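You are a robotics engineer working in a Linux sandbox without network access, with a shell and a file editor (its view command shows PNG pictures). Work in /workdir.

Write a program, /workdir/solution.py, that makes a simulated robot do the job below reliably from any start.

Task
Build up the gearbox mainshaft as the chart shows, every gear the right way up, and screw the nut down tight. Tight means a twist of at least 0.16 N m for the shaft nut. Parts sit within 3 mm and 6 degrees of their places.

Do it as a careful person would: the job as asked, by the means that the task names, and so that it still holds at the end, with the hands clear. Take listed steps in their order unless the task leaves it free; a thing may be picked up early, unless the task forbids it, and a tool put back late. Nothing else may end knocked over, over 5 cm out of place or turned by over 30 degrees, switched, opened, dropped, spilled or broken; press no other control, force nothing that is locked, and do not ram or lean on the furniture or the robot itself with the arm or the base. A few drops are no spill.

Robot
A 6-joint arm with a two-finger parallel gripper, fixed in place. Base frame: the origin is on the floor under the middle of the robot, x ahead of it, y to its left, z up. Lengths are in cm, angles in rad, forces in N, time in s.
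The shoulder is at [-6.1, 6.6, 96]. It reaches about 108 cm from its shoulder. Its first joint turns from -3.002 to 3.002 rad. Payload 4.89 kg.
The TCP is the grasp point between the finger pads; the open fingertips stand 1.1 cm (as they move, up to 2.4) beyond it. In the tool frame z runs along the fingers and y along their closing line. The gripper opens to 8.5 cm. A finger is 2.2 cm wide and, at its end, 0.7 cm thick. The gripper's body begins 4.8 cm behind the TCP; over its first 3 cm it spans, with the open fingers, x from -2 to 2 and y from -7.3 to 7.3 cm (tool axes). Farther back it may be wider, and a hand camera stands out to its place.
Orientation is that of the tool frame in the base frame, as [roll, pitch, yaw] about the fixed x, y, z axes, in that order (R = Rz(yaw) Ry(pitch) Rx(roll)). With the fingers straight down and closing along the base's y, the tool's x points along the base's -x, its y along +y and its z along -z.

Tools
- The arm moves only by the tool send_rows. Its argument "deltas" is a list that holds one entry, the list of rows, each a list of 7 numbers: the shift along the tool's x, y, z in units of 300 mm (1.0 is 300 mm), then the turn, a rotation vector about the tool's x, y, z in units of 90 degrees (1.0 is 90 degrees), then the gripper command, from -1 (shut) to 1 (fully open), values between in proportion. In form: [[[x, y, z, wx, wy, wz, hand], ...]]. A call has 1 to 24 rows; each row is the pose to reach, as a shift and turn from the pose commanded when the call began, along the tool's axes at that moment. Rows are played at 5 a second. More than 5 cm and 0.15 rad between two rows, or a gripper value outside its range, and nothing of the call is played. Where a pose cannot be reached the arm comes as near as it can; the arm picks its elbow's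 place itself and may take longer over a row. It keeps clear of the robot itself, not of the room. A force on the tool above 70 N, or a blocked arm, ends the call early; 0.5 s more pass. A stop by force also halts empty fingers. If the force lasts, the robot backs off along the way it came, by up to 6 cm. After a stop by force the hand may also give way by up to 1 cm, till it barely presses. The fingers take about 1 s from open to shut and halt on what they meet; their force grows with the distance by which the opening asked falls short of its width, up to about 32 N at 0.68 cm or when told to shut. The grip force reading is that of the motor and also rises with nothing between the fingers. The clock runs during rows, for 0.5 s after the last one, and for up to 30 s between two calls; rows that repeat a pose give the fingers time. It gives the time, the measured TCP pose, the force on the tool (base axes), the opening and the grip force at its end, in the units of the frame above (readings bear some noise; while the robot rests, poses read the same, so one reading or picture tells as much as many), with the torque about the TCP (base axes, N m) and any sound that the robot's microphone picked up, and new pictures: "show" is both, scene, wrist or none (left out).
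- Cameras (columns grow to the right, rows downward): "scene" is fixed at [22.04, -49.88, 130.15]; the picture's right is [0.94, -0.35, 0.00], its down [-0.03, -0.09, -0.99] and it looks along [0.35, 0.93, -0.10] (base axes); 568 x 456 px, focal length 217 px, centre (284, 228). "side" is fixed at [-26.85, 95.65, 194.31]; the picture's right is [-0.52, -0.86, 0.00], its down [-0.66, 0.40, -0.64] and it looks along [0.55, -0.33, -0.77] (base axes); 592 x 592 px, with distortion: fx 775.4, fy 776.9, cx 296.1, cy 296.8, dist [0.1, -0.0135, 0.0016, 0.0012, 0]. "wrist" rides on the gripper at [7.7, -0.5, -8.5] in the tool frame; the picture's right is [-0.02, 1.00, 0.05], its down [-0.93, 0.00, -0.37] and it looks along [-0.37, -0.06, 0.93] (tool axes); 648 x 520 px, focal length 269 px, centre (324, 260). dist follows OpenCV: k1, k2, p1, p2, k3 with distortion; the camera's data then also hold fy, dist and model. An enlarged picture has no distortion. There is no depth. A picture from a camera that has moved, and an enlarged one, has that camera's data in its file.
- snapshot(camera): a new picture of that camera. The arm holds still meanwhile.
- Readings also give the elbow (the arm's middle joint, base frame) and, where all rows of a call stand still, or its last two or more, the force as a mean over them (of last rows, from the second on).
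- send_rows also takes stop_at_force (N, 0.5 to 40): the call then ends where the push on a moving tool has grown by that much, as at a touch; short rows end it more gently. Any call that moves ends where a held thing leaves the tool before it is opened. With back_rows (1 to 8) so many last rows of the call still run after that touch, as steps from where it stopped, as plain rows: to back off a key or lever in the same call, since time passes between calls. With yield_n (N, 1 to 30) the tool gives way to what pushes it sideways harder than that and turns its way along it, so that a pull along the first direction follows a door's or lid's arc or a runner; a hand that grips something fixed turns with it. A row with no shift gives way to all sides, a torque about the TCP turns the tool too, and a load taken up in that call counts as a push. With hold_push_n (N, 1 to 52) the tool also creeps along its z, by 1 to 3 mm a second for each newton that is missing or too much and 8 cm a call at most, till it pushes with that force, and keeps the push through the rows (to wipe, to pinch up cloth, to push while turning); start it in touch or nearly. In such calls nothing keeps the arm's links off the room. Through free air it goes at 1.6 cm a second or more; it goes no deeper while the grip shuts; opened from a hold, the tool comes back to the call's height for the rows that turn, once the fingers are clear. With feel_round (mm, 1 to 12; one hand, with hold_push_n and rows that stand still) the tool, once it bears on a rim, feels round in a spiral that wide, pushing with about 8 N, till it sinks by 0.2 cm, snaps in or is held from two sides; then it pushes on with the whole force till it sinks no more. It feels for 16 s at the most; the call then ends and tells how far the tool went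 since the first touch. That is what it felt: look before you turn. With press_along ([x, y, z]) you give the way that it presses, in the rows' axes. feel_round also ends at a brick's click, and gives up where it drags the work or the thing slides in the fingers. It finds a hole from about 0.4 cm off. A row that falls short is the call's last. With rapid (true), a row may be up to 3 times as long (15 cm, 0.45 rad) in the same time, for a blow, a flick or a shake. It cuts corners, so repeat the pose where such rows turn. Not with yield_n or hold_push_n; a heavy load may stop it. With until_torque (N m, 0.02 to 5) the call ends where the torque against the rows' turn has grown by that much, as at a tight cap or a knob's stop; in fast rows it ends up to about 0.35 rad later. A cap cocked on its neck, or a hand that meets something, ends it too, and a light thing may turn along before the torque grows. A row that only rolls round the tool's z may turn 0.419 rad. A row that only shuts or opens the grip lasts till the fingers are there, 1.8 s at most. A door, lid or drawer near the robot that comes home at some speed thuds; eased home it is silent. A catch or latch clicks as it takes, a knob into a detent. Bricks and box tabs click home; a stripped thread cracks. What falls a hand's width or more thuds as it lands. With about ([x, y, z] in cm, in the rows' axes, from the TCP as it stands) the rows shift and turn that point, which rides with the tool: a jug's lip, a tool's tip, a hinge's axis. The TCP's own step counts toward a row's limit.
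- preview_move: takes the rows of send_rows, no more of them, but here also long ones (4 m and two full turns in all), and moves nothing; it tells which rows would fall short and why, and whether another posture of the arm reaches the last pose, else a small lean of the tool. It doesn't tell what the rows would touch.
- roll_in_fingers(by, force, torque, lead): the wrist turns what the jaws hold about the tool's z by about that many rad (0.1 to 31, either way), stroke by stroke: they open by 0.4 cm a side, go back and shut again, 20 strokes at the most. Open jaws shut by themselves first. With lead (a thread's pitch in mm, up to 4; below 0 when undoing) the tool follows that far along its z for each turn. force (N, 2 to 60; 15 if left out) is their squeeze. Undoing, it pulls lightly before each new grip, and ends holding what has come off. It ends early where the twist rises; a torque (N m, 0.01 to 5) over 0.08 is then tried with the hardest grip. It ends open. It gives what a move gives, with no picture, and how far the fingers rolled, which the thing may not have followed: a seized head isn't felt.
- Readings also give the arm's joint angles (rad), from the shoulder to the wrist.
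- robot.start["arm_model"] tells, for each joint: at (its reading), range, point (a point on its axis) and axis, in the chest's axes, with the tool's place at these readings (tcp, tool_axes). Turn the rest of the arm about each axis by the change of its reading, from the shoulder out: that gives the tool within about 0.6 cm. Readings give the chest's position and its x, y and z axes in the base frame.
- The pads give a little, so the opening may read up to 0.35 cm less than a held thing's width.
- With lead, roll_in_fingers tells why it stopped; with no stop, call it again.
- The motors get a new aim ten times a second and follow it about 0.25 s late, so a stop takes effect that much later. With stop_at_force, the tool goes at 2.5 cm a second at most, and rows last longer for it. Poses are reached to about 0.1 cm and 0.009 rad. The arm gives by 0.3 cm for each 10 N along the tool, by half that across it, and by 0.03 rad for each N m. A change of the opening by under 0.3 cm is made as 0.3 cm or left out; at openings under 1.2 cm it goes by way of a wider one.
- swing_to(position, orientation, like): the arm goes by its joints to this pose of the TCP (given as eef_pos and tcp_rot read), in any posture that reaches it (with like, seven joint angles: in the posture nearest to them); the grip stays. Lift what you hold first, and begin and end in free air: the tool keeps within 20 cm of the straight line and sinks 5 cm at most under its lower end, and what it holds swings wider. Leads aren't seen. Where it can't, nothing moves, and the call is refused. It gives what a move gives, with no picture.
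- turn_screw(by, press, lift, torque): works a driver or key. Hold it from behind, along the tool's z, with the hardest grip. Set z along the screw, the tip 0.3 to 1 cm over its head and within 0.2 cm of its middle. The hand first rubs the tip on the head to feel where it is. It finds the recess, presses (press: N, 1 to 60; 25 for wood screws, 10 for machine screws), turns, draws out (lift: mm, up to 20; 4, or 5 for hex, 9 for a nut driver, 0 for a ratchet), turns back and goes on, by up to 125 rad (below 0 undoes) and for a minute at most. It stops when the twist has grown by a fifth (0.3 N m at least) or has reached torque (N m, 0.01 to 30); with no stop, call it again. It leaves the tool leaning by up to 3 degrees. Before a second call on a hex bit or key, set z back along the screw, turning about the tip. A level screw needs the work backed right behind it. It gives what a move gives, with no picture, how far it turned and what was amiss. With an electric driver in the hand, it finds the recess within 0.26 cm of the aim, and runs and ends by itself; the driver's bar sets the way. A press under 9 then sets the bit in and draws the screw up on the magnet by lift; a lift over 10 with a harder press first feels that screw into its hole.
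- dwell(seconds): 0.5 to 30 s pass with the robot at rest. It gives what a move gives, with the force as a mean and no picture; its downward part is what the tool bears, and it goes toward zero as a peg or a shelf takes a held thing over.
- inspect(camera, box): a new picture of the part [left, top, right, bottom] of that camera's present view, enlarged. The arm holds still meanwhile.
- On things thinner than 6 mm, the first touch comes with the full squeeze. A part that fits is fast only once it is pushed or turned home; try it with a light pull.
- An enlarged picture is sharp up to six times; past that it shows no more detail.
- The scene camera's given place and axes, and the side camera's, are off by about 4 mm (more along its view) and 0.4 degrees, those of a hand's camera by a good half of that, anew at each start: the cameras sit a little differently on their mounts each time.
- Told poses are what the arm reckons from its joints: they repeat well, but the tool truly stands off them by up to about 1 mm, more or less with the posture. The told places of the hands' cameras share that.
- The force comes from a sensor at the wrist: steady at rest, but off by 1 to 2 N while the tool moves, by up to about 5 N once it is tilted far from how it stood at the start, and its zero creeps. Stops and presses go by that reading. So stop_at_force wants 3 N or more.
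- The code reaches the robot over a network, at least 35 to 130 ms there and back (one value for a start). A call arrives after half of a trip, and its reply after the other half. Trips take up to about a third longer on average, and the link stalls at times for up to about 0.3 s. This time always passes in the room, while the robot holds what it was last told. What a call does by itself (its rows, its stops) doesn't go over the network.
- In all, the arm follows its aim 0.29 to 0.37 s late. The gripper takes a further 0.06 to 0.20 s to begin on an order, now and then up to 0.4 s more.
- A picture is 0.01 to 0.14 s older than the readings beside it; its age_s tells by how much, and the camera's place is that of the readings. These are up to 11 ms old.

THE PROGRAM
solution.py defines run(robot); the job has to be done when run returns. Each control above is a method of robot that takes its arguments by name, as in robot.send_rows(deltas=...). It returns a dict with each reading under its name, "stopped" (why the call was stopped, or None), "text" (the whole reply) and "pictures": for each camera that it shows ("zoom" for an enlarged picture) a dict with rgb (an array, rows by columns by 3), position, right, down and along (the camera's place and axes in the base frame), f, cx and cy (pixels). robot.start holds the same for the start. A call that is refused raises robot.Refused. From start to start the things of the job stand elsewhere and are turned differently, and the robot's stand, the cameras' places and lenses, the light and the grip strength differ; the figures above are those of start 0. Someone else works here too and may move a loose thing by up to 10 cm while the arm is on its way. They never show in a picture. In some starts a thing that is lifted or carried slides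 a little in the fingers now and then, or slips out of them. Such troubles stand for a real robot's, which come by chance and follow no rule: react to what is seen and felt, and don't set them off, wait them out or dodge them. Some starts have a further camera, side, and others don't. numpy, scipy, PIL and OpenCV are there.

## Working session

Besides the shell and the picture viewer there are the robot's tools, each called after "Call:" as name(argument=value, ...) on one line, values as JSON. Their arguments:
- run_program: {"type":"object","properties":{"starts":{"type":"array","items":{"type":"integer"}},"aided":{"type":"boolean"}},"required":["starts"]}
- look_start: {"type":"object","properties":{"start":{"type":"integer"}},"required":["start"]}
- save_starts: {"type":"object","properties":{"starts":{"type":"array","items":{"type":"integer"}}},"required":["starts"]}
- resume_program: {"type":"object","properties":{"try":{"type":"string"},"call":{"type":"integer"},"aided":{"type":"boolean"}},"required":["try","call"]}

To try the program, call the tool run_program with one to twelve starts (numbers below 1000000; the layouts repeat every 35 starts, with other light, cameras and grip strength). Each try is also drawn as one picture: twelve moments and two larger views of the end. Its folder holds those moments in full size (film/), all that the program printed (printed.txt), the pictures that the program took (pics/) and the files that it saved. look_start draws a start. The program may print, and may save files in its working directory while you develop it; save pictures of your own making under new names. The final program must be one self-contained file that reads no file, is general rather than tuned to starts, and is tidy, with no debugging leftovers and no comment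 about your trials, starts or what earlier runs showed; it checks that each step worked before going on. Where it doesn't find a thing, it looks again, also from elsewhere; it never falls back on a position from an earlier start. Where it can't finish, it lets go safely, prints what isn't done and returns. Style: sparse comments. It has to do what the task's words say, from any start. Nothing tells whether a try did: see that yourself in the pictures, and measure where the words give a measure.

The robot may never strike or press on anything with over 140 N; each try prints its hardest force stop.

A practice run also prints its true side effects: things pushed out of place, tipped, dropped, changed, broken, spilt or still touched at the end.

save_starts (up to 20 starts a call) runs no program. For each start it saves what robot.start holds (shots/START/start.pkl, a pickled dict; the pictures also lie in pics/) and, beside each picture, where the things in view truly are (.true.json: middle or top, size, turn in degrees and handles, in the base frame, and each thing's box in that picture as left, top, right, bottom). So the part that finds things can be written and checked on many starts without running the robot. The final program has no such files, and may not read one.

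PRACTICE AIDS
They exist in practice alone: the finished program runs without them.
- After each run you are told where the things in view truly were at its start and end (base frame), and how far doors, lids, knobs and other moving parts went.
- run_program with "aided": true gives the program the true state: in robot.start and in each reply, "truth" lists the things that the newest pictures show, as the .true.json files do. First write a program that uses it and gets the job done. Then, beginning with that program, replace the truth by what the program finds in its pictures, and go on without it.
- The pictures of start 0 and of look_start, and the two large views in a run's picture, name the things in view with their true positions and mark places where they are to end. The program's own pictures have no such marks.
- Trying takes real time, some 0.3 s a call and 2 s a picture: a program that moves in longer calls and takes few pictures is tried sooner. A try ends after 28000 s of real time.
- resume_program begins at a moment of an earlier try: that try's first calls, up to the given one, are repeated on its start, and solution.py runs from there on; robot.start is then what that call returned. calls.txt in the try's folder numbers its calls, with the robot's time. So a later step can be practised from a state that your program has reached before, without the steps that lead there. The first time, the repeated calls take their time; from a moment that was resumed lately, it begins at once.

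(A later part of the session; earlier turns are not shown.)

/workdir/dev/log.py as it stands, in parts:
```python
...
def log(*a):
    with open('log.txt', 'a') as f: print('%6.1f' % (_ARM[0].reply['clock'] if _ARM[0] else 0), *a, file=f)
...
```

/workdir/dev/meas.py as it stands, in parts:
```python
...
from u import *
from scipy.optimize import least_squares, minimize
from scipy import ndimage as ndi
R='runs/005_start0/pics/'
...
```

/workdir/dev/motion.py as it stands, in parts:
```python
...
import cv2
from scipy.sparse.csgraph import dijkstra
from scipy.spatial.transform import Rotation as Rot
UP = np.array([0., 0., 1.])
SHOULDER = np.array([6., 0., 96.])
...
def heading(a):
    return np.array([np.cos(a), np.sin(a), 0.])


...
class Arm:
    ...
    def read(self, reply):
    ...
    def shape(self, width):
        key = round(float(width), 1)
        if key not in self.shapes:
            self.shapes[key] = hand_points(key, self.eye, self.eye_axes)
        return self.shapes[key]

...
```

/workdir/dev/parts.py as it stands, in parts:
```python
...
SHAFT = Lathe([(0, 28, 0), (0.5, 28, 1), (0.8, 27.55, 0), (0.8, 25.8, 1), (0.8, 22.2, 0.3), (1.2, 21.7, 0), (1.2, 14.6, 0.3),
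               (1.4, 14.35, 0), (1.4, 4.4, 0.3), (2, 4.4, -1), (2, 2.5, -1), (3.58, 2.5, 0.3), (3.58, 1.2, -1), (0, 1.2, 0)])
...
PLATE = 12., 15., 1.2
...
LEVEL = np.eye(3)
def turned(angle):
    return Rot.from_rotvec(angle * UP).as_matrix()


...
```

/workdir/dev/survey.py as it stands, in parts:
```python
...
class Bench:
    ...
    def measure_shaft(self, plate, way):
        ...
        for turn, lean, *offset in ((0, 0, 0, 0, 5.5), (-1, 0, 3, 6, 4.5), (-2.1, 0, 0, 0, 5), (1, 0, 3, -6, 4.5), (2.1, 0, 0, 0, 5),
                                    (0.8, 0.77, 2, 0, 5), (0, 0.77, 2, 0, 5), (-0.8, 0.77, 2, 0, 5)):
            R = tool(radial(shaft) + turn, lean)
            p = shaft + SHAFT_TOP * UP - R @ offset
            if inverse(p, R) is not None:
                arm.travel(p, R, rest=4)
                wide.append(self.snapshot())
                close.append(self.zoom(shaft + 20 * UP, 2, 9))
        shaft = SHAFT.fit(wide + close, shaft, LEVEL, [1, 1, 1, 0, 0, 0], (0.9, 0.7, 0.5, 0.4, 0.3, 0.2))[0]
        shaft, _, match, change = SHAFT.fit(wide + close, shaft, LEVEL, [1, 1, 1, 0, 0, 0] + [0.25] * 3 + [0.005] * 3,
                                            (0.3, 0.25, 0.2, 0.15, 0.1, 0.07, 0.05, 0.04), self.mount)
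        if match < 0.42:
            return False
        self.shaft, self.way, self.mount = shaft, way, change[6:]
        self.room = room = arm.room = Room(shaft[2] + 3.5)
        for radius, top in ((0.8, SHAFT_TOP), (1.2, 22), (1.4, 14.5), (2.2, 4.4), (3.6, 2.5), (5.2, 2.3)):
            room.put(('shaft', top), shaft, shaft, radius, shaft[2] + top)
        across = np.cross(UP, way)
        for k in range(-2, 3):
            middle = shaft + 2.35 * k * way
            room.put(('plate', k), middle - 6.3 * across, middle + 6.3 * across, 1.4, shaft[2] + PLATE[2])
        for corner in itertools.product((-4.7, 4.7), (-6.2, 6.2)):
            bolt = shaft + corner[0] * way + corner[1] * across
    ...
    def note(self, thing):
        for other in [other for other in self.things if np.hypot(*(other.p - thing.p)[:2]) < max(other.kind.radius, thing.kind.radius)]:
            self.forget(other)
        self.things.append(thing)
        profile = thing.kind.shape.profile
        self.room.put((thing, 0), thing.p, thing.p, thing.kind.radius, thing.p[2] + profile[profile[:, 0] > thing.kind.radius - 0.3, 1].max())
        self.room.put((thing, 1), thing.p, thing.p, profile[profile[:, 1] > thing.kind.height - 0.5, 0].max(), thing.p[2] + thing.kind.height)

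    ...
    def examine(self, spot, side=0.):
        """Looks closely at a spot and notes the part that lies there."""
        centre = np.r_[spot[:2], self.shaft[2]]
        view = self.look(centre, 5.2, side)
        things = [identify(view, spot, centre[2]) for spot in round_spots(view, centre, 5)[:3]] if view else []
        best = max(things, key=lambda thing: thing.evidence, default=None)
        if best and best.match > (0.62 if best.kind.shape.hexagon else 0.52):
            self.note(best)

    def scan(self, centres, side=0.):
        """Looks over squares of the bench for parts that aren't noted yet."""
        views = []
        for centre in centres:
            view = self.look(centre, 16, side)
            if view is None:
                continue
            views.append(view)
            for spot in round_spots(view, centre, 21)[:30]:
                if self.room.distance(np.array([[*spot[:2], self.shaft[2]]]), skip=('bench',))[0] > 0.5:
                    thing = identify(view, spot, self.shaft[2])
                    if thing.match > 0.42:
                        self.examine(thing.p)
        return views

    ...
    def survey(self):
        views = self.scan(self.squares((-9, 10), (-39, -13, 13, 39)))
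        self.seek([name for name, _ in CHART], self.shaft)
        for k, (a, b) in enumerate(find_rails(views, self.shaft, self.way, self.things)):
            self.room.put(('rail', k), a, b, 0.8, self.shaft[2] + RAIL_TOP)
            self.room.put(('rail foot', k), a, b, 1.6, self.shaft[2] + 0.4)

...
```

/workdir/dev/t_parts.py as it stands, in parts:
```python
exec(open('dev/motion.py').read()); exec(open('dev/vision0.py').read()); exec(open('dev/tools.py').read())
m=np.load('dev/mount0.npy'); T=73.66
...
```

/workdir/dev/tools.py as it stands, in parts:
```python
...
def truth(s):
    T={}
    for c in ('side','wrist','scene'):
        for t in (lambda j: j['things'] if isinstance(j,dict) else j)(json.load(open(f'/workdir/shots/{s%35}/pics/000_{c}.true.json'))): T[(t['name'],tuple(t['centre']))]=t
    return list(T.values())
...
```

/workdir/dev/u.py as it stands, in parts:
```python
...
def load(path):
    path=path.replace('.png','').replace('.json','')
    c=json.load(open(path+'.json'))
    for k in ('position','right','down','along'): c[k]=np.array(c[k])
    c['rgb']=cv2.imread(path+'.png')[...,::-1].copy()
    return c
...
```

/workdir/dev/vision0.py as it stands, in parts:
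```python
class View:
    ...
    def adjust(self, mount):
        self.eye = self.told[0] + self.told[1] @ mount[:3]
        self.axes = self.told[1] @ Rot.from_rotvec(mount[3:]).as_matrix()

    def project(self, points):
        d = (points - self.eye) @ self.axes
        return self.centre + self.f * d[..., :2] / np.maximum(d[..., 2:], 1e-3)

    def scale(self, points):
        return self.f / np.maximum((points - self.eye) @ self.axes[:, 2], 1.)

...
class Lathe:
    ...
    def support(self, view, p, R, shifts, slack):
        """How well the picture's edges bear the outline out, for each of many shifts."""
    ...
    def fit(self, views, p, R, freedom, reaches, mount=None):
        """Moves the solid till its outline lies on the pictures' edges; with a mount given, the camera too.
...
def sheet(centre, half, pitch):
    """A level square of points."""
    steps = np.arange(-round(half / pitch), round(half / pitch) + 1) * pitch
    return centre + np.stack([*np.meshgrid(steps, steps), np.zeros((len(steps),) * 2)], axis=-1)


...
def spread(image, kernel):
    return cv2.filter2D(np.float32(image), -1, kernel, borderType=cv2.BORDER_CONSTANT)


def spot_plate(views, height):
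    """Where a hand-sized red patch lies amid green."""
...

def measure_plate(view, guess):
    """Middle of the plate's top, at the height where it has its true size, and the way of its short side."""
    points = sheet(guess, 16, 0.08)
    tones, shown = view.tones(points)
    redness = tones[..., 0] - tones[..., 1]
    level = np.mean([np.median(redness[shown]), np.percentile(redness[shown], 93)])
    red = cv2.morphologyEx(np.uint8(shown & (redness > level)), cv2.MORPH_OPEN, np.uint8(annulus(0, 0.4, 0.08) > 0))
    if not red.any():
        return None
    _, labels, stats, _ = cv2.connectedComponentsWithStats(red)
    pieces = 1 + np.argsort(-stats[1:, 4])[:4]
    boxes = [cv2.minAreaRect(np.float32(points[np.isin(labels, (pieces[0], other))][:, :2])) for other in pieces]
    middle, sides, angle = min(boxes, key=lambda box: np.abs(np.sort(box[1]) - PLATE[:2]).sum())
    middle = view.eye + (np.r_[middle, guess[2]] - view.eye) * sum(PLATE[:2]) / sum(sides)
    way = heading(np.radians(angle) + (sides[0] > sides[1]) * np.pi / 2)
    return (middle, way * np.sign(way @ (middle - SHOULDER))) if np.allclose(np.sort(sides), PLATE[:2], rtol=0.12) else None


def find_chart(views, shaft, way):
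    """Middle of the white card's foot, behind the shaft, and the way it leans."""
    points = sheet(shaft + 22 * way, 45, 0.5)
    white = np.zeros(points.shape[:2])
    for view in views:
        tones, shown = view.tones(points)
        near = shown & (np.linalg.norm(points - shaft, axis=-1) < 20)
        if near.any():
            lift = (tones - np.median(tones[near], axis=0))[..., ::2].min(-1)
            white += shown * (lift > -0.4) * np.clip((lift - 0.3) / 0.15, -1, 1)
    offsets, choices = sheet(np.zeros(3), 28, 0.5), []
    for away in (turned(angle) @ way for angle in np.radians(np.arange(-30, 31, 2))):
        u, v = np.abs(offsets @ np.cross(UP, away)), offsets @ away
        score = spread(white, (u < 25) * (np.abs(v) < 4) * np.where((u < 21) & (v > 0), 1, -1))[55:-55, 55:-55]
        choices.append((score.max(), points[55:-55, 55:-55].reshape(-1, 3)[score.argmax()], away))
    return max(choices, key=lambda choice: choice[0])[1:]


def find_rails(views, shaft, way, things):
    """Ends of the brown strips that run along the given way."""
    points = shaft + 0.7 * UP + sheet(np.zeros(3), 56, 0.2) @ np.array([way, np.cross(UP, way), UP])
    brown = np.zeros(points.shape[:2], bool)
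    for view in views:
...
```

View /workdir/pics/sh2.png

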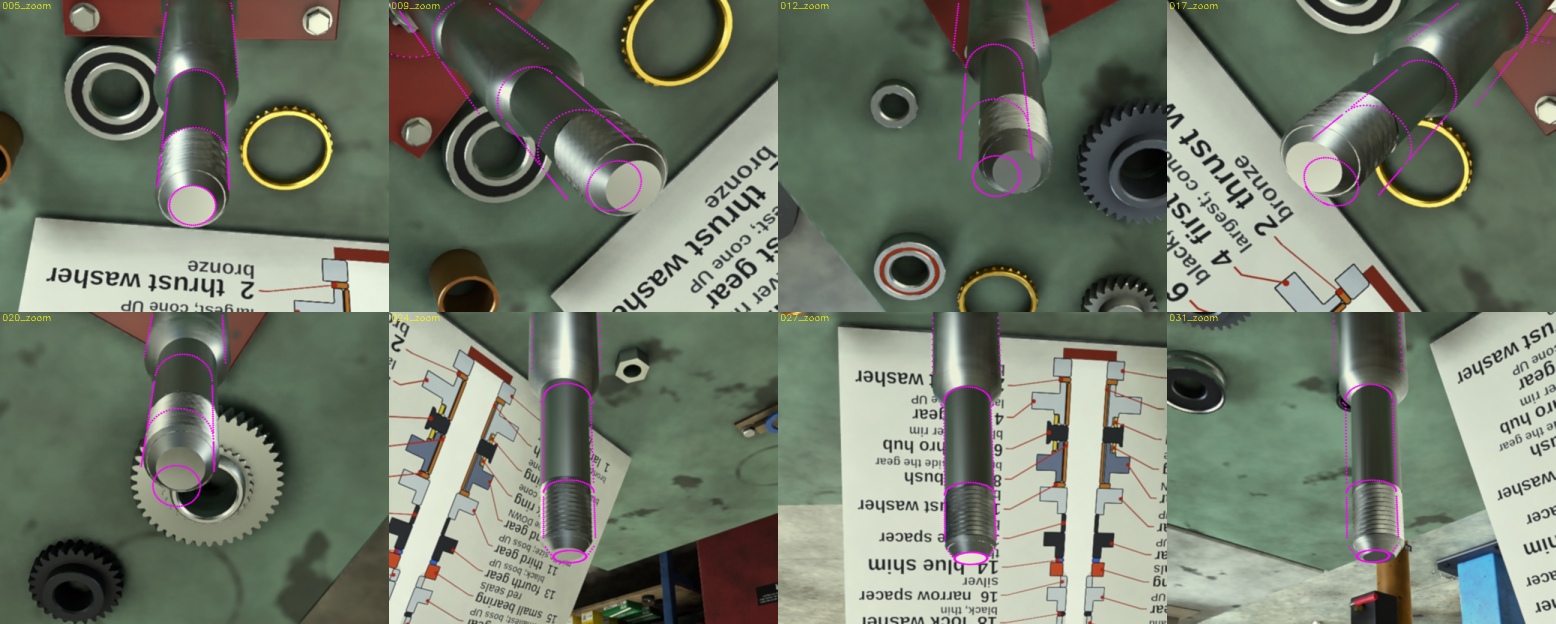

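```bash
cd /workdir && grep -E 'nut' runs/009_start9/log.txt | head -40; grep FINAL runs/009_start9/log.txt; grep -h 'zoom.*nut' runs/009_start{1,15,26,33}/log.txt
```

```text
  36.0 identify zoom shaft nut [ 87.37 -20.14  73.89] tilt 0 m 0.17 e -0.44
  36.0 identify zoom shaft nut [ 87.   -19.06  73.89] tilt 0 m 0.20 e -0.36
  36.0 identify zoom shaft nut [ 87.69 -36.73  73.89] tilt 0 m 0.87 e 1.24
  36.0 identify zoom shaft nut [ 87.35 -36.2   73.89] tilt 0 m 0.29 e -0.14
  36.0 identify zoom shaft nut [ 94.45 -29.48  73.89] tilt 0 m 0.32 e -0.07
  36.0 identify zoom shaft nut [ 99.59 -24.39  73.89] tilt 0 m 0.20 e -0.36
  36.0 identify    tile shaft nut [ 87.69 -36.73  73.89] tilt 0 m 0.88 e 1.25
  36.0 identify zoom shaft nut [ 87.69 -36.73  73.89] tilt 0 m 0.88 e 1.25
  36.0 identify zoom shaft nut [ 87.35 -36.2   73.89] tilt 0 m 0.30 e -0.13
  36.0 identify    tile shaft nut [ 94.46 -29.52  73.89] tilt 0 m 0.31 e -0.09
  36.0 identify    tile shaft nut [ 87.33 -36.17  73.89] tilt 0 m 0.30 e -0.13
  36.0 identify    tile shaft nut [ 99.18 -23.92  73.89] tilt 0 m 0.22 e -0.30
  36.0 identify    tile shaft nut [ 99.   -23.92  73.89] tilt 0 m 0.23 e -0.29
  36.0 identify    tile shaft nut [ 95.62 -28.24  73.89] tilt 0 m 0.22 e -0.30
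  36.0 identify    tile shaft nut [ 94.52 -29.33  73.89] tilt 0 m 0.27 e -0.20
  36.0 identify    tile shaft nut [ 95.41 -24.54  73.89] tilt 0 m 0.15 e -0.48
  36.0 identify    tile shaft nut [ 94.95 -25.07  73.89] tilt 0 m 0.15 e -0.47
  36.0 identify    tile shaft nut [104.01 -54.13  73.89] tilt 0 m 0.14 e -0.47
  36.0 identify    tile shaft nut [104.33 -53.68  73.89] tilt 0 m 0.18 e -0.36
  44.1 identify zoom shaft nut [97.81 -5.99 73.89] tilt 0 m 0.06 e -0.68
  44.1 identify    tile shaft nut [ 94.69 -29.32  73.89] tilt 0 m 0.32 e -0.08
  44.1 identify    tile shaft nut [ 95.57 -28.44  73.89] tilt 0 m 0.18 e -0.40
  44.1 identify    tile shaft nut [ 95.79 -24.24  73.89] tilt 0 m 0.13 e -0.53
  48.8 identify zoom shaft nut [80.07 -3.08 73.89] tilt 0 m 0.30 e -0.11
  48.8 identify zoom shaft nut [82.51 -4.47 73.89] tilt 0 m 0.15 e -0.47
  52.8 identify zoom shaft nut [ 87.66 -36.69  73.89] tilt 0 m 0.88 e 1.27
  58.3 identify zoom shaft nut [75.45  7.04 73.89] tilt 0 m 0.22 e -0.30
  58.3 identify zoom shaft nut [74.21  8.17 73.89] tilt 0 m 0.22 e -0.30
  58.3 identify    tile shaft nut [ 99.49 -23.72  73.89] tilt 0 m 0.39 e 0.09
  61.3 identify zoom shaft nut [65.28  5.42 73.89] tilt 0 m 0.24 e -0.25
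  61.3 identify zoom shaft nut [67.25  6.07 73.89] tilt 0 m 0.19 e -0.37
  61.3 identify zoom shaft nut [45.46  8.35 73.89] tilt 0 m 0.18 e -0.41
  61.3 identify zoom shaft nut [45.38  9.73 73.89] tilt 0 m 0.14 e -0.51
  61.3 identify zoom shaft nut [68.48 19.52 73.89] tilt 0 m 0.15 e -0.48
  61.3 identify    tile shaft nut [73.74  6.61 73.89] tilt 0 m 0.31 e -0.10
  61.3 identify    tile shaft nut [73.74  6.01 73.89] tilt 0 m 0.28 e -0.15
  61.3 identify    tile shaft nut [73.59  7.79 73.89] tilt 0 m 0.34 e -0.03
  61.3 identify    tile shaft nut [50.13 -6.64 73.89] tilt 0 m 0.11 e -0.57
  61.3 identify    tile shaft nut [73.61  7.18 73.89] tilt 0 m 0.31 e -0.09
  61.3 identify    tile shaft nut [73.6   7.18 73.89] tilt 0 m 0.32 e -0.08
 250.8 FINAL fourth gear [ 89.51 -18.81  73.89] tilt 0 m 0.76 e 2.15
 250.8 FINAL baulk ring [ 86.3  -26.41  73.88] tilt 0 m 0.75 e 1.17
 250.8 FINAL small bearing [104.12 -24.32  73.88] tilt 0 m 0.78 e 2.25
 250.8 FINAL lock washer [ 97.12 -26.75  75.08] tilt 1 m 0.86 e 1.54
 250.8 FINAL gear bush [98.3  -8.19 73.88] tilt 0 m 0.77 e 1.49
 250.8 FINAL first gear [ 77.82 -17.35  73.88] tilt 0 m 0.90 e 2.94
 250.8 FINAL synchro hub [84.51 -5.45 73.88] tilt 0 m 0.83 e 2.44
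 250.8 FINAL fifth gear [75.91  7.   73.89] tilt 0 m 0.87 e 2.75
 250.8 FINAL second gear [65.09  5.48 73.88] tilt 0 m 0.80 e 2.34
 250.8 FINAL third gear [47.99 10.19 73.89] tilt 0 m 0.92 e 3.01
 250.8 FINAL gear bush [52.96 -2.77 73.88] tilt 0 m 0.76 e 1.46
 250.8 FINAL baulk ring [66.7  16.2  73.88] tilt 0 m 0.78 e 1.26
 250.8 FINAL large bearing [ 58.87 -10.35  73.87] tilt 0 m 0.72 e 2.00
 250.8 FINAL narrow spacer [57.45 19.73 73.88] tilt 0 m 0.72 e 1.19
 250.8 FINAL thrust washer [37.88 12.51 75.07] tilt 1 m 0.82 e 1.44
 250.8 FINAL thrust washer [42.74 18.3  75.08] tilt 1 m 0.82 e 1.43
 250.8 FINAL blue shim [47.27 24.35 75.08] tilt 1 m 0.86 e 1.57
 250.8 FINAL wide spacer [ 88.32 -32.11  73.89] tilt 0 m 0.85 e 1.73
  36.7 identify zoom shaft nut [ 88.3  -21.24  73.93] tilt 0 m 0.30 e -0.11
  36.7 identify zoom shaft nut [ 88.26 -21.3   73.93] tilt 0 m 0.29 e -0.14
  36.7 identify zoom shaft nut [ 94.05 -16.88  73.93] tilt 0 m 0.24 e -0.26
  36.7 identify zoom shaft nut [96.38 -6.65 73.93] tilt 0 m 0.18 e -0.40
  36.7 identify zoom shaft nut [96.37 -6.65 73.93] tilt 0 m 0.18 e -0.41
  49.2 identify zoom shaft nut [60.25 -2.4  73.93] tilt 0 m 0.20 e -0.35
  49.2 identify zoom shaft nut [60.23 -2.37 73.93] tilt 0 m 0.19 e -0.38
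  52.6 identify zoom shaft nut [89.14 12.54 73.93] tilt 0 m 0.16 e -0.45
  52.6 identify zoom shaft nut [93.03 10.41 73.93] tilt 0 m 0.16 e -0.46
  61.8 identify zoom shaft nut [47.84 28.99 73.93] tilt 0 m 0.24 e -0.28
  61.8 identify zoom shaft nut [47.75 30.1  73.93] tilt 0 m 0.20 e -0.36
  61.8 identify zoom shaft nut [61.36 28.66 73.93] tilt 0 m 0.13 e -0.53
  61.8 identify zoom shaft nut [57.26 19.02 73.93] tilt 0 m 0.16 e -0.47
  61.8 identify zoom shaft nut [59.68  7.12 73.94] tilt 0 m 0.90 e 1.31
  70.6 identify zoom shaft nut [46.33 47.16 73.93] tilt 0 m 0.27 e -0.20
  70.6 identify zoom shaft nut [44.46 34.34 73.93] tilt 0 m 0.15 e -0.48
  70.6 identify zoom shaft nut [49.94 38.56 73.93] tilt 0 m 0.14 e -0.49
  70.6 identify zoom shaft nut [38.32 29.8  73.93] tilt 0 m 0.30 e -0.12
  70.6 identify zoom shaft nut [44.41 34.34 73.93] tilt 0 m 0.14 e -0.51
  70.6 identify zoom shaft nut [56.5  43.76 73.93] tilt 0 m 0.23 e -0.28
  82.7 identify zoom shaft nut [38.   49.76 74.27] tilt 0 m 0.19 e -0.39
  82.7 identify zoom shaft nut [46.54 45.91 74.27] tilt 0 m 0.26 e -0.22
  82.7 identify zoom shaft nut [47.1  37.89 74.28] tilt 0 m 0.89 e 1.30
  82.7 identify zoom shaft nut [46.57 45.9  74.27] tilt 0 m 0.28 e -0.16
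  82.7 identify zoom shaft nut [50.67 51.87 74.27] tilt 0 m 0.19 e -0.37
  82.7 identify zoom shaft nut [26.9  53.32 74.27] tilt 0 m 0.17 e -0.43
  82.7 identify zoom shaft nut [26.86 52.83 74.27] tilt 0 m 0.18 e -0.42
  95.6 identify zoom shaft nut [26.78 53.35 74.27] tilt 0 m 0.14 e -0.49
  95.6 identify zoom shaft nut [26.85 53.25 74.27] tilt 0 m 0.16 e -0.46
  95.6 identify zoom shaft nut [32.55 63.21 74.27] tilt 0 m 0.22 e -0.31
 101.3 identify zoom shaft nut [29.61 71.03 74.27] tilt 0 m 0.39 e 0.10
 101.3 identify zoom shaft nut [39.17 68.17 74.27] tilt 0 m 0.16 e -0.46
 101.3 identify zoom shaft nut [38.75 68.39 74.27] tilt 0 m 0.14 e -0.51
 109.2 identify zoom shaft nut [-2.54 76.33 74.27] tilt 0 m 0.14 e -0.51
 112.8 identify zoom shaft nut [ 0.82 64.9  74.27] tilt 0 m 0.18 e -0.40
 112.8 identify zoom shaft nut [ 2.55 64.91 74.27] tilt 0 m 0.18 e -0.41
 116.0 identify zoom shaft nut [-10.77  87.96  74.27] tilt 0 m 0.20 e -0.36
 116.0 identify zoom shaft nut [-12.08  85.63  74.27] tilt 0 m 0.21 e -0.33
 116.0 identify zoom shaft nut [ 9.59 74.01 74.27] tilt 0 m 0.23 e -0.27
 116.0 identify zoom shaft nut [13.58 70.2  74.27] tilt 0 m 0.33 e -0.04
 119.9 identify zoom shaft nut [-12.15  75.07  74.27] tilt 0 m 0.27 e -0.19
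 119.9 identify zoom shaft nut [-16.71  78.53  74.27] tilt 0 m 0.26 e -0.22
 127.6 identify zoom shaft nut [-3.87 97.67 74.27] tilt 0 m 0.18 e -0.40
 127.6 identify zoom shaft nut [-16.84  78.76  74.27] tilt 0 m 0.29 e -0.14
 199.9 identify zoom shaft nut [ 56.2  -59.75  74.71] tilt 0 m 0.19 e -0.38
 199.9 identify zoom shaft nut [ 40.9  -55.25  74.7 ] tilt 0 m 0.33 e -0.04
 199.9 identify zoom shaft nut [ 46.3  -60.22  74.71] tilt 0 m 0.20 e -0.36
 211.1 identify zoom shaft nut [ 55.55 -22.76  74.71] tilt 0 m 0.11 e -0.57
 211.1 identify zoom shaft nut [ 56.88 -44.28  74.71] tilt 0 m 0.16 e -0.43
 211.1 identify zoom shaft nut [ 57.55 -43.71  74.71] tilt 0 m 0.19 e -0.39
 211.1 identify zoom shaft nut [ 61.03 -35.5   74.7 ] tilt 0 m 0.47 e 0.26
 216.3 identify zoom shaft nut [ 68.08 -41.93  74.7 ] tilt 0 m 0.50 e 0.32
 216.3 identify zoom shaft nut [ 70.02 -50.3   74.71] tilt 0 m 0.13 e -0.51
 222.6 identify zoom shaft nut [ 69.76 -15.94  74.71] tilt 0 m 0.12 e -0.56
 222.6 identify zoom shaft nut [ 67.83 -20.78  74.71] tilt 0 m 0.18 e -0.42
 222.6 identify zoom shaft nut [ 78.82 -11.92  74.71] tilt 0 m 0.23 e -0.30
 226.9 identify zoom shaft nut [94.86 -8.65 74.71] tilt 0 m 0.19 e -0.38
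 226.9 identify zoom shaft nut [82.26  2.89 74.7 ] tilt 0 m 0.40 e 0.10
 226.9 identify zoom shaft nut [84.05 -0.6  74.71] tilt 0 m 0.15 e -0.48
 230.7 identify zoom shaft nut [ 90.82 -27.18  74.71] tilt 0 m 0.71 e 0.85
 230.7 identify zoom shaft nut [ 90.16 -27.1   74.71] tilt 0 m 0.30 e -0.12
 230.7 identify zoom shaft nut [ 92.83 -28.16  74.71] tilt 0 m 0.10 e -0.60
 234.5 identify zoom shaft nut [90.25  8.81 74.71] tilt 0 m 0.16 e -0.44
 234.5 identify zoom shaft nut [90.39  9.25 74.7 ] tilt 0 m 0.19 e -0.37
 234.5 identify zoom shaft nut [ 99.37 -12.75  74.71] tilt 0 m 0.24 e -0.25
 234.5 identify zoom shaft nut [82.24  2.9  74.7 ] tilt 0 m 0.35 e 0.01
  39.3 identify zoom shaft nut [49.25 35.61 73.02] tilt 0 m 0.88 e 1.28
  39.3 identify zoom shaft nut [54.35 41.46 73.01] tilt 0 m 0.23 e -0.29
  39.3 identify zoom shaft nut [53.68 40.63 73.01] tilt 0 m 0.26 e -0.23
  51.0 identify zoom shaft nut [54.4  64.27 73.01] tilt 0 m 0.12 e -0.55
  59.0 identify zoom shaft nut [34.84 56.04 73.01] tilt 0 m 0.22 e -0.30
  59.0 identify zoom shaft nut [34.51 56.52 73.01] tilt 0 m 0.22 e -0.31
  59.0 identify zoom shaft nut [31.35 46.4  73.01] tilt 0 m 0.21 e -0.34
  59.0 identify zoom shaft nut [33.21 48.49 73.01] tilt 0 m 0.12 e -0.54
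  67.9 identify zoom shaft nut [19.36 50.74 73.01] tilt 0 m 0.21 e -0.33
  74.7 identify zoom shaft nut [12.32 61.02 73.01] tilt 0 m 0.16 e -0.46
  74.7 identify zoom shaft nut [14.93 60.11 73.01] tilt 0 m 0.18 e -0.40
  78.3 identify zoom shaft nut [-7.34 76.49 73.01] tilt 0 m 0.19 e -0.39
  78.3 identify zoom shaft nut [-3.8  82.38 73.01] tilt 0 m 0.13 e -0.51
  78.3 identify zoom shaft nut [-11.36  69.9   73.01] tilt 0 m 0.31 e -0.08
  78.3 identify zoom shaft nut [-7.34 76.49 73.01] tilt 0 m 0.18 e -0.40
  88.8 identify zoom shaft nut [-11.37  69.73  73.01] tilt 0 m 0.29 e -0.14
  91.2 identify zoom shaft nut [ 0.39 89.61 73.01] tilt 0 m 0.26 e -0.21
```

```bash
cd /workdir && python3 - <<'E'
import re
p='dev/vision0.py'; s=open(p).read()
a=s.index('def measure_plate'); b=s.index('def find_chart')
s=s[:a]+'''def measure_plate(view, guess):
    """Middle of the plate's top, at the height where it has its true size, and the way of its short side."""
    points, offsets = sheet(guess, 16, 0.15), sheet(np.zeros(3), 11, 0.15)
    tones, shown = view.tones(points)
    if shown.mean() < 0.5:
        return None
    redness = tones[..., 0] - tones[..., 1]
    votes = shown * np.sign(redness - np.mean(np.percentile(redness[shown], (50, 93))))

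    def place(angle, size):
        score = spread(votes, np.float32(np.all(np.abs(offsets @ turned(angle))[..., :2] < np.array(PLATE[:2]) * size / 2, axis=-1)))
        return score.max() * 0.15 ** 2, angle, size, points.reshape(-1, 3)[score.argmax()]

    rough = max(place(angle, 1.) for angle in np.radians(np.arange(0, 180, 3)))[1]
    area, angle, size, middle = max(place(rough + angle, size) for angle in np.radians(np.arange(-3, 3.1, 0.75))
                                    for size in np.arange(0.9, 1.105, 0.01))
    middle = view.eye + (middle - view.eye) / size
    return (middle, heading(angle) * np.sign(heading(angle) @ (middle - SHOULDER))) if area > 0.35 * PLATE[0] * PLATE[1] else None


def fit_shaft(wide, close, shaft):
    """The shaft's foot, the camera's mount and their match, from wide and close views from several sides."""
    sightings = []
    for view in close:
        shifts = sheet(np.zeros(3), 1.8, 0.05).reshape(-1, 3) @ view.axes.T
        sightings.append(view.project(shaft + 26 * UP + shifts[SHAFT.support(view, shaft, LEVEL, shifts, 0.05).argmax()]))
    likely = np.array([2, 2, 2, 0.25, 0.25, 0.4, 0.005, 0.005, 0.005])

    def misses(x):
        top = shaft + 26 * UP + x[:3]
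        for view in close:
            view.adjust(x[3:])
        return np.r_[np.ravel([(view.project(top) - seen) / view.scale(top) / 0.08 for view, seen in zip(close, sightings)]), x / likely]

    x = least_squares(misses, np.zeros(9), loss='soft_l1', x_scale=likely).x
    x = least_squares(misses, x, loss='cauchy', x_scale=likely).x
    shaft, _, match, change = SHAFT.fit(wide + close, shaft + x[:3], LEVEL, [1, 1, 1, 0, 0, 0, *likely[3:]],
                                        np.repeat([0.2, 0.15, 0.1, 0.07, 0.05, 0.04], 3), x[3:])
    return shaft, x[3:] + change[6:], match


'''+s[b:]
open(p,'w').write(s)
p='dev/motion.py'; s=open(p).read()
s=s.replace('from scipy.sparse','from scipy.optimize import least_squares\nfrom scipy.sparse')
open(p,'w').write(s)
p='dev/survey.py'; s=open(p).read()
a=s.index("        shaft = SHAFT.fit(wide"); b=s.index("        self.room = room = arm.room")
s=s[:a]+'''        shaft, mount, match = fit_shaft(wide, close, shaft)
        if match < 0.48:
            return False
        self.shaft, self.way, self.mount = shaft, way, mount
'''+s[b:]
a=s.index("        best = max(things, key=lambda thing: thing.evidence, default=None)"); b=s.index("    def scan(")
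s=s[:a]+'''        for thing in sorted(things, key=lambda thing: thing.evidence):
            if thing.match > (0.62 if thing.kind.shape.hexagon else 0.52):
                self.note(thing)

'''+s[b:]
s=s.replace('"""Looks closely at a spot and notes the part that lies there."""','"""Looks closely at a spot and notes the parts that lie there."""')
open(p,'w').write(s)
E
cat > dev/t_shaft2.py <<'E'
for f in ('motion','vision0','parts','tools'): exec(open(f'/workdir/dev/{f}.py').read())
for d in sorted(glob.glob('/workdir/runs/00[89]_*/pics/')):
    fs=[f for f in sorted(glob.glob(d+'*.png')) if '000_' not in f]
    if not fs: continue
    spot=spot_plate([V(d+'000_wrist'),V(d+'000_scene')],75)
    t=time.time(); r=measure_plate(V(fs[0]),spot); t=time.time()-t
    print(d.split('/')[-3], r and (r[0]-1.2*UP, round(np.degrees(np.arctan2(r[1][1],r[1][0])),1)), '%.1f'%t)
    z=[k for k,f in enumerate(fs) if 'zoom' in f and 'wrist' in fs[k-1]][:8]
    if not z or not r: continue
    t=time.time(); S,m,match=fit_shaft([V(fs[k-1]) for k in z],[V(fs[k]) for k in z],r[0]-1.2*UP)
    print('     ',S,m[:3],m[3:]*1000,'%.2f %.1f'%(match,time.time()-t))
E
python3 dev/t_shaft2.py
```

```text
008_start0 (array([62.15, 51.23, 73.38]), np.float64(33.0)) 0.8
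      [62.21 51.53 73.74] [-0.22  0.07  0.15] [-1.74 19.26  4.15] 0.35 1.5
008_start15 (array([21.53, 70.92, 73.38]), np.float64(56.3)) 0.7
      [21.72 70.72 74.03] [-0.17 -0.05 -0.38] [-0.12 -3.65  5.2 ] 0.67 1.5
008_start16 (array([ 59.38, -44.73,  74.62]), np.float64(-39.8)) 0.8
      [ 59.44 -44.84  74.96] [-0.01  0.13  0.1 ] [ 1.32 -0.57 -4.48] 0.66 1.5
008_start20 (array([33.  , 51.92, 73.38]), np.float64(48.0)) 0.8
      [33.18 52.05 73.51] [-0.55 -0.06  0.07] [-2.03 20.79  3.89] 0.37 1.4
008_start3 (array([37.7 , 62.75, 73.8 ]), np.float64(42.8)) 0.7
      [37.91 63.12 73.8 ] [0.02 0.16 0.3 ] [0.48 2.1  0.83] 0.58 1.4
008_start9 (array([72.78, -2.7 , 72.94]), np.float64(49.5)) 0.7
      [72.35 -2.65 73.15] [-0.49 -0.45 -0.11] [-1.52 20.9   2.06] 0.29 1.4
009_start1 (array([72.48,  9.78, 73.38]), np.float64(37.5)) 0.8
      [72.51  9.89 73.93] [ 0.09 -0.11  0.01] [-1.03  0.7  -0.99] 0.65 1.5
009_start15 (array([21.62, 71.01, 72.94]), np.float64(56.3)) 0.8
      [21.74 70.72 74.27] [-0.14  0.06 -0.6 ] [ 0.56 -4.68  6.29] 0.64 1.6
009_start26 (array([ 68.52, -33.56,  74.62]), np.float64(-42.8)) 0.9
      [ 68.87 -34.18  74.94] [-0.21  0.42  0.29] [-0.88  0.16 -4.24] 0.62 1.8
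009_start27 (array([76.38, 27.03, 72.94]), np.float64(7.5)) 1.0
009_start33 (array([27.48, 64.15, 72.05]), np.float64(59.2)) 0.9
      [27.51 63.93 73.07] [-0.    0.26 -0.76] [ 0.84 -3.88 -1.18] 0.53 1.8
009_start9 (array([72.77, -2.75, 72.94]), np.float64(50.3)) 0.9
      [72.35 -2.64 73.89] [-0.19  0.03 -0.11] [ 5.04  2.9  -0.13] 0.66 1.7
```

```bash
cd /workdir && python3 - <<'E'
p='dev/vision0.py'; s=open(p).read()
a=s.index('    likely = np.array([2, 2, 2'); b=s.index('def find_chart')
s=s[:a]+'''
    def misses(x):
        top = shaft + 26 * UP + x[:3]
        for view in close:
            view.adjust(np.r_[x[3:], 0, 0, 0])
        return np.r_[np.ravel([(view.project(top) - seen) / view.scale(top) / 0.08 for view, seen in zip(close, sightings)]), x[3:] / 0.5]

    x = least_squares(misses, least_squares(misses, np.zeros(6), loss='soft_l1').x, loss='cauchy').x
    mount = np.r_[x[3:], 0, 0, 0]
    fits = [SHAFT.fit(wide + close, shaft + x[:3], LEVEL, [1, 1, 1, 0, 0, 0, 0.25, 0.25, 0.4, 0.005, 0.005, 0.005],
                      np.geomspace(reach, 0.04, 20), mount) for reach in (0.4, 0.25, 0.15)]
    shaft, _, match, change = max(fits, key=lambda fit: fit[2])
    return shaft, mount + change[6:], match


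'''+s[b:]
open(p,'w').write(s)
E
cat > dev/t_shaft2.py <<'E'
for f in ('motion','vision0','parts','tools'): exec(open(f'/workdir/dev/{f}.py').read().replace("    shaft, _, match, change = max(fits","    print('      init',shaft+x[:3],x[3:],np.hypot(*misses(x)[:-3].reshape(-1,2).T).round(1),[round(float(f[2]),2) for f in fits])\n    shaft, _, match, change = max(fits"))
for d in sorted(glob.glob('/workdir/runs/00[89]_*/pics/')):
    fs=[f for f in sorted(glob.glob(d+'*.png')) if '000_' not in f]
    if not fs: continue
    spot=spot_plate([V(d+'000_wrist'),V(d+'000_scene')],75)
    r=measure_plate(V(fs[0]),spot)
    z=[k for k,f in enumerate(fs) if 'zoom' in f and 'wrist' in fs[k-1]][:8]
    if not z or not r: continue
    t=time.time(); S,m,match=fit_shaft([V(fs[k-1]) for k in z],[V(fs[k]) for k in z],r[0]-1.2*UP)
    print(d.split('/')[-3],S,m[:3],m[3:]*1000,'%.2f %.1f'%(match,time.time()-t))
E
python3 dev/t_shaft2.py
```

```text
      init [62.23 51.52 73.71] [0.1 0.1 0.1] [ 1.5 42.5 31.1  0.7  0.2  0.1  0.4  0.4] [0.61, 0.61, 0.61]
008_start0 [62.21 51.52 73.77] [0.09 0.13 0.06] [ 1.75 -0.21  3.29] 0.61 3.2
      init [21.69 70.7  73.66] [-0.22 -0.21 -0.05] [ 0.2 39.1 32.2  0.3  0.3  0.3  0.5  0.3] [0.67, 0.67, 0.67]
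008_start15 [21.72 70.72 73.88] [-0.15 -0.12 -0.25] [ 0.04 -4.49  5.57] 0.67 3.2
      init [ 59.46 -44.86  74.92] [-0.02  0.11  0.12] [ 0.8 39.8 28.9  0.3  0.5  0.5  0.3  0.4] [0.66, 0.66, 0.66]
008_start16 [ 59.44 -44.84  75.  ] [-0.    0.15  0.07] [ 1.29 -0.97 -4.13] 0.66 3.1
      init [33.19 52.03 73.52] [-0.16 -0.01  0.02] [ 0.3 35.9 34.4  0.2  0.4  0.3  0.4  0.1] [0.65, 0.65, 0.65]
008_start20 [33.2  52.03 73.4 ] [-0.2  -0.06  0.16] [0.95 0.1  5.19] 0.65 3.2
      init [37.91 63.11 73.97] [0.06 0.24 0.13] [ 0.2 35.2 32.6  0.6  0.2  0.1  0.1  0.3] [0.69, 0.69, 0.69]
008_start3 [37.92 63.13 73.8 ] [0.09 0.18 0.29] [ 1.48 -1.6   1.88] 0.69 3.0
      init [72.23 -2.67 73.61] [-0.17 -0.09 -0.05] [ 0.6 43.9 24.1  3.7  0.2  2.4  2.1  1.8] [0.68, 0.68, 0.68]
008_start9 [72.35 -2.63 73.71] [-0.17 -0.07  0.01] [4.25 1.6  1.03] 0.68 3.1
      init [72.5   9.89 73.95] [ 0.11 -0.1   0.05] [0.3 0.  0.2 0.2 0.1 1.1 0.1 0.6] [0.65, 0.65, 0.65]
009_start1 [72.51  9.89 73.93] [ 0.09 -0.11  0.01] [-1.02  0.68 -0.99] 0.65 3.3
      init [21.72 70.74 74.25] [-0.21  0.04 -0.54] [0.3 0.3 0.2 0.4 0.5 0.3 0.4 0.5] [0.64, 0.64, 0.64]
009_start15 [21.74 70.72 74.27] [-0.14  0.06 -0.6 ] [ 0.57 -4.64  6.27] 0.64 3.6
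      init [ 68.87 -34.16  74.91] [-0.22  0.42  0.29] [0.2 0.3 0.4 0.4 0.4 0.2 0.2 0.3] [0.62, 0.62, 0.62]
009_start26 [ 68.87 -34.18  74.94] [-0.21  0.42  0.29] [-0.84  0.16 -4.23] 0.62 3.4
      init [27.49 63.92 72.98] [-0.07  0.19 -0.62] [0.2 0.2 0.1 0.1 0.1 0.2 0.3 0.4] [0.52, 0.52, 0.53]
009_start33 [27.51 63.93 73.07] [-0.01  0.26 -0.76] [ 0.87 -3.85 -1.17] 0.53 3.4
      init [72.02 -2.55 74.39] [-0.1   0.29 -0.82] [0.4 0.2 4.1 0.5 3.4 2.6 0.5 4.4] [0.66, 0.66, 0.54]
009_start9 [72.35 -2.64 73.89] [-0.2   0.03 -0.11] [ 5.03  3.14 -0.24] 0.66 3.4
```

```bash
cd /workdir && cat > /tmp/t.py <<'E'
for f in ('motion','vision0','parts','tools'): exec(open(f'/workdir/dev/{f}.py').read())
for s in (0,15,16,20,3,9,1,26,33):
    T=truth(s); z=[t['foot_top_z'][0] for t in T]
    print(s,np.median(z),end=' ')
    try: L=[l for l in open(f'/workdir/runs/009_start{s}/log.txt') if 'FINAL' in l]
    except: print(); continue
    E=[]
    for l in L:
        m=re.match(r'.*FINAL (.*?) \[(.*?)\]',l); p=np.array(m[2].split(),float)
        c=[t for t in T if t['name']==m[1]]
        if c:
            t=min(c,key=lambda t:np.hypot(*(t['centre'][:2]-p[:2]))); E.append(p-np.r_[t['centre'][:2],t['foot_top_z'][0]])
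    E=np.array(E); print(len(E),np.median(E,0),np.abs(E-np.median(E,0)).max(0))
E
python3 /tmp/t.py
```

```text
0 73.8 
15 74.3 16 [-0.03 -0.04 -0.04] [0.07 0.07 0.03]
16 74.9 
20 73.8 
3 73.7 
9 74.0 16 [-0.09  0.   -0.12] [0.09 0.05 0.01]
1 74.0 16 [-0.04 -0.07 -0.07] [0.05 0.09 0.02]
26 75.0 16 [ 0.07  0.03 -0.29] [0.16 0.21 0.04]
33 73.0 16 [0.09 0.02 0.  ] [0.1  0.07 0.04]
```

```bash
cd /workdir && python3 - <<'E'
p='dev/vision0.py'; s=open(p).read()
a=s.index('def fit_shaft'); b=s.index('def find_chart')
s=s[:a]+'''def fit_shaft(wide, close, shaft):
    """The match, the shaft's foot and the camera's mount, from wide and close views from several sides."""
    def misses(x):
        top = shaft + 26 * UP + x[:3]
        for view in close:
            view.adjust(np.r_[x[3:], 0, 0, 0])
        return np.r_[np.ravel([(view.project(top) - seen) / view.scale(top) / 0.08 for view, seen in zip(close, sightings)]), x[3:] / 0.5]

    fits = []
    for span, reach in ((1.8, 0.4), (1.2, 0.25), (0.6, 0.15)):
        sightings = []
        for view in close:
            shifts = sheet(np.zeros(3), span, 0.05).reshape(-1, 3) @ view.axes.T
            sightings.append(view.project(shaft + 26 * UP + shifts[SHAFT.support(view, shaft, LEVEL, shifts, 0.05).argmax()]))
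        x = least_squares(misses, least_squares(misses, np.zeros(6), loss='soft_l1').x, loss='cauchy').x
        mount = np.r_[x[3:], 0, 0, 0]
        shaft, _, match, change = SHAFT.fit(wide + close, shaft + x[:3], LEVEL, [1, 1, 1, 0, 0, 0, 0.25, 0.25, 0.4] + [0.005] * 3,
                                            np.geomspace(reach, 0.04, 20), mount)
        fits.append((match, shaft, mount + change[6:]))
    return max(fits, key=lambda fit: fit[0])


'''+s[b:]
open(p,'w').write(s)
p='dev/survey.py'; s=open(p).read()
s=s.replace("shaft, mount, match = fit_shaft(wide, close, shaft)\n        if match < 0.48:","match, shaft, mount = fit_shaft(wide, close, shaft)\n        if match < 0.44:")
open(p,'w').write(s)
E
cat > dev/t_shaft2.py <<'E'
for f in ('motion','vision0','parts','tools'): exec(open(f'/workdir/dev/{f}.py').read())
rng=np.random.default_rng(0)
for d in sorted(glob.glob('/workdir/runs/009_*/pics/')):
    fs=[f for f in sorted(glob.glob(d+'*.png')) if '000_' not in f]
    spot=spot_plate([V(d+'000_wrist'),V(d+'000_scene')],75)
    r=measure_plate(V(fs[0]),spot)
    z=[k for k,f in enumerate(fs) if 'zoom' in f and 'wrist' in fs[k-1]][:8]
    if not z or not r: continue
    for k in range(3):
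        t=time.time(); match,S,m=fit_shaft([V(fs[k-1]) for k in z],[V(fs[k]) for k in z],r[0]-1.2*UP+(k>0)*rng.normal(size=3)*[.4,.4,.7])
        print(d.split('/')[-3],S,m[:3],m[3:]*1000,'%.2f %.1f'%(match,time.time()-t))
E
python3 dev/t_shaft2.py; python3 - <<'E'
import pickle
s=pickle.load(open('/workdir/shots/0/start.pkl','rb')); print([k for k in s]); 
E
grep -m3 -A3 'to 4' runs/007_start0/printed.txt | cut -c1-330; cat dev/dbg.py
```

```text
009_start1 [72.51  9.89 73.93] [ 0.09 -0.11  0.01] [-1.02  0.68 -0.99] 0.65 4.1
009_start1 [72.51  9.89 73.93] [ 0.09 -0.11  0.01] [-1.02  0.68 -0.99] 0.65 4.4
009_start1 [72.51  9.89 73.93] [ 0.09 -0.11  0.01] [-1.03  0.68 -0.99] 0.65 4.3
009_start15 [21.74 70.72 74.27] [-0.14  0.06 -0.6 ] [ 0.57 -4.64  6.27] 0.64 4.2
009_start15 [21.74 70.72 74.27] [-0.14  0.06 -0.6 ] [ 0.56 -4.64  6.27] 0.64 3.8
009_start15 [21.74 70.72 74.27] [-0.14  0.06 -0.6 ] [ 0.56 -4.63  6.27] 0.64 3.7
009_start26 [ 68.87 -34.18  74.94] [-0.21  0.42  0.29] [-0.84  0.16 -4.23] 0.62 3.8
009_start26 [ 68.87 -34.18  74.94] [-0.21  0.42  0.29] [-0.84  0.16 -4.23] 0.62 4.3
009_start26 [ 68.87 -34.18  74.94] [-0.21  0.42  0.29] [-0.84  0.16 -4.23] 0.62 4.3
009_start33 [27.51 63.93 73.07] [-0.01  0.26 -0.76] [ 0.87 -3.85 -1.17] 0.53 4.5
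009_start33 [27.51 63.93 73.07] [-0.01  0.26 -0.76] [ 0.87 -3.85 -1.17] 0.53 4.4
009_start33 [27.51 63.93 73.07] [-0.01  0.26 -0.76] [ 0.87 -3.85 -1.17] 0.53 4.5
009_start9 [72.35 -2.64 73.89] [-0.2   0.03 -0.1 ] [ 5.    3.13 -0.23] 0.66 4.4
009_start9 [72.35 -2.64 73.89] [-0.2   0.03 -0.1 ] [ 5.    3.13 -0.23] 0.66 4.3
009_start9 [72.35 -2.64 73.89] [-0.2   0.03 -0.1 ] [ 5.    3.13 -0.23] 0.66 4.3
['stopped', 'text', 'clock', 'eef_pos', 'tcp_rot', 'contact_force', 'wrist_torque', 'gripper_width', 'grasp_force', 'joint angles', 'elbow', 'chest position', 'chest axes', 'pictures', 'arm_model']
  38.1   to 4.7 at 4.72 off [-0.03  0.03] df [ 0.1  0.2 -0. ] | p [61.72 51.17 80.76] err [-0.02 -0.   -0.04] rerr [ 0.001 -0.     0.003] F [-2.6  0.4  0.4] T [-0.1, -0.06, -0.09] w 5.78 g 31.3  []
  39.5   to 4.1 at 4.45 off [-0.02  0.03] df [ 0.2 -0.1  5.9] | p [61.73 51.17 80.49] err [0. 0. 0.] rerr [0. 0. 0.] F [-2.5  0.1  6.3] T [-0.03, -0.11, -0.09] w 5.78 g 31.0 stopped in row 4: the force on the tool changed by as much as was asked; the commanded pos ["stopped in row 4: the force on the tool changed by as much as w
  41.0 open | p [61.73 51.17 80.5 ] err [0.   0.   0.01] rerr [0. 0. 0.] F [-2.1 -0.   1.8] T [-0.07, -0.06, -0.09] w 6.99 g 0.1  []
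[('large bearing', [0.0, -0.0], 4.4, 0)] want 4.4
  42.8 left | p [57.47 48.47 85.36] err [-0.01 -0.    0.01] rerr [0. 0. 0.] F [-2.   0.3  1.5] T [-0.08, -0.06, -0.12] w 6.99 g 0.1  []

def say(A, tag=''):
    r = A.reply
    skip = ('clock','eef_pos','tcp_rot','contact_force','wrist_torque','gripper_width','grasp_force','joint angles','elbow','chest position','chest axes','mean force',"joints allow a turn about the tool's z of")
    print('%6.1f' % r['clock'], tag, '| p', A.p, 'err', (A.p - A.aim[0]).round(2), 'rerr', Rot.from_matrix(A.R @ A.aim[1].T).as_rotvec().round(3), 'F', A.force.round(1), 'T', r['wrist_torque'], 'w', A.width, 'g', r['grasp_force'], (r['stopped'] or '')[:90], [l for l in r['text'].split('\n') if l.split(':')[0] not in skip])

def proj(c, P):
    d = np.asarray(P, float) - c['position']
    z = d @ c['along']
    return c['cx'] + c['f'] * (d @ c['right']) / z, c['cy'] + c['f'] * (d @ c['down']) / z
def zoom_at(robot, name, c, P, half):
    u, v = proj(c, P)
    H, W = c['rgb'].shape[:2]
    d = (np.array(P) - c['position']) @ c['along']
    h = min(half / d * c['f'], H / 2 - 1); w = h * W / H
    u = np.clip(u, w, W - w); v = np.clip(v, h, H - h)
    return robot.inspect(camera=name, box=[int(u - w), int(v - h), int(u + w), int(v + h)])
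```

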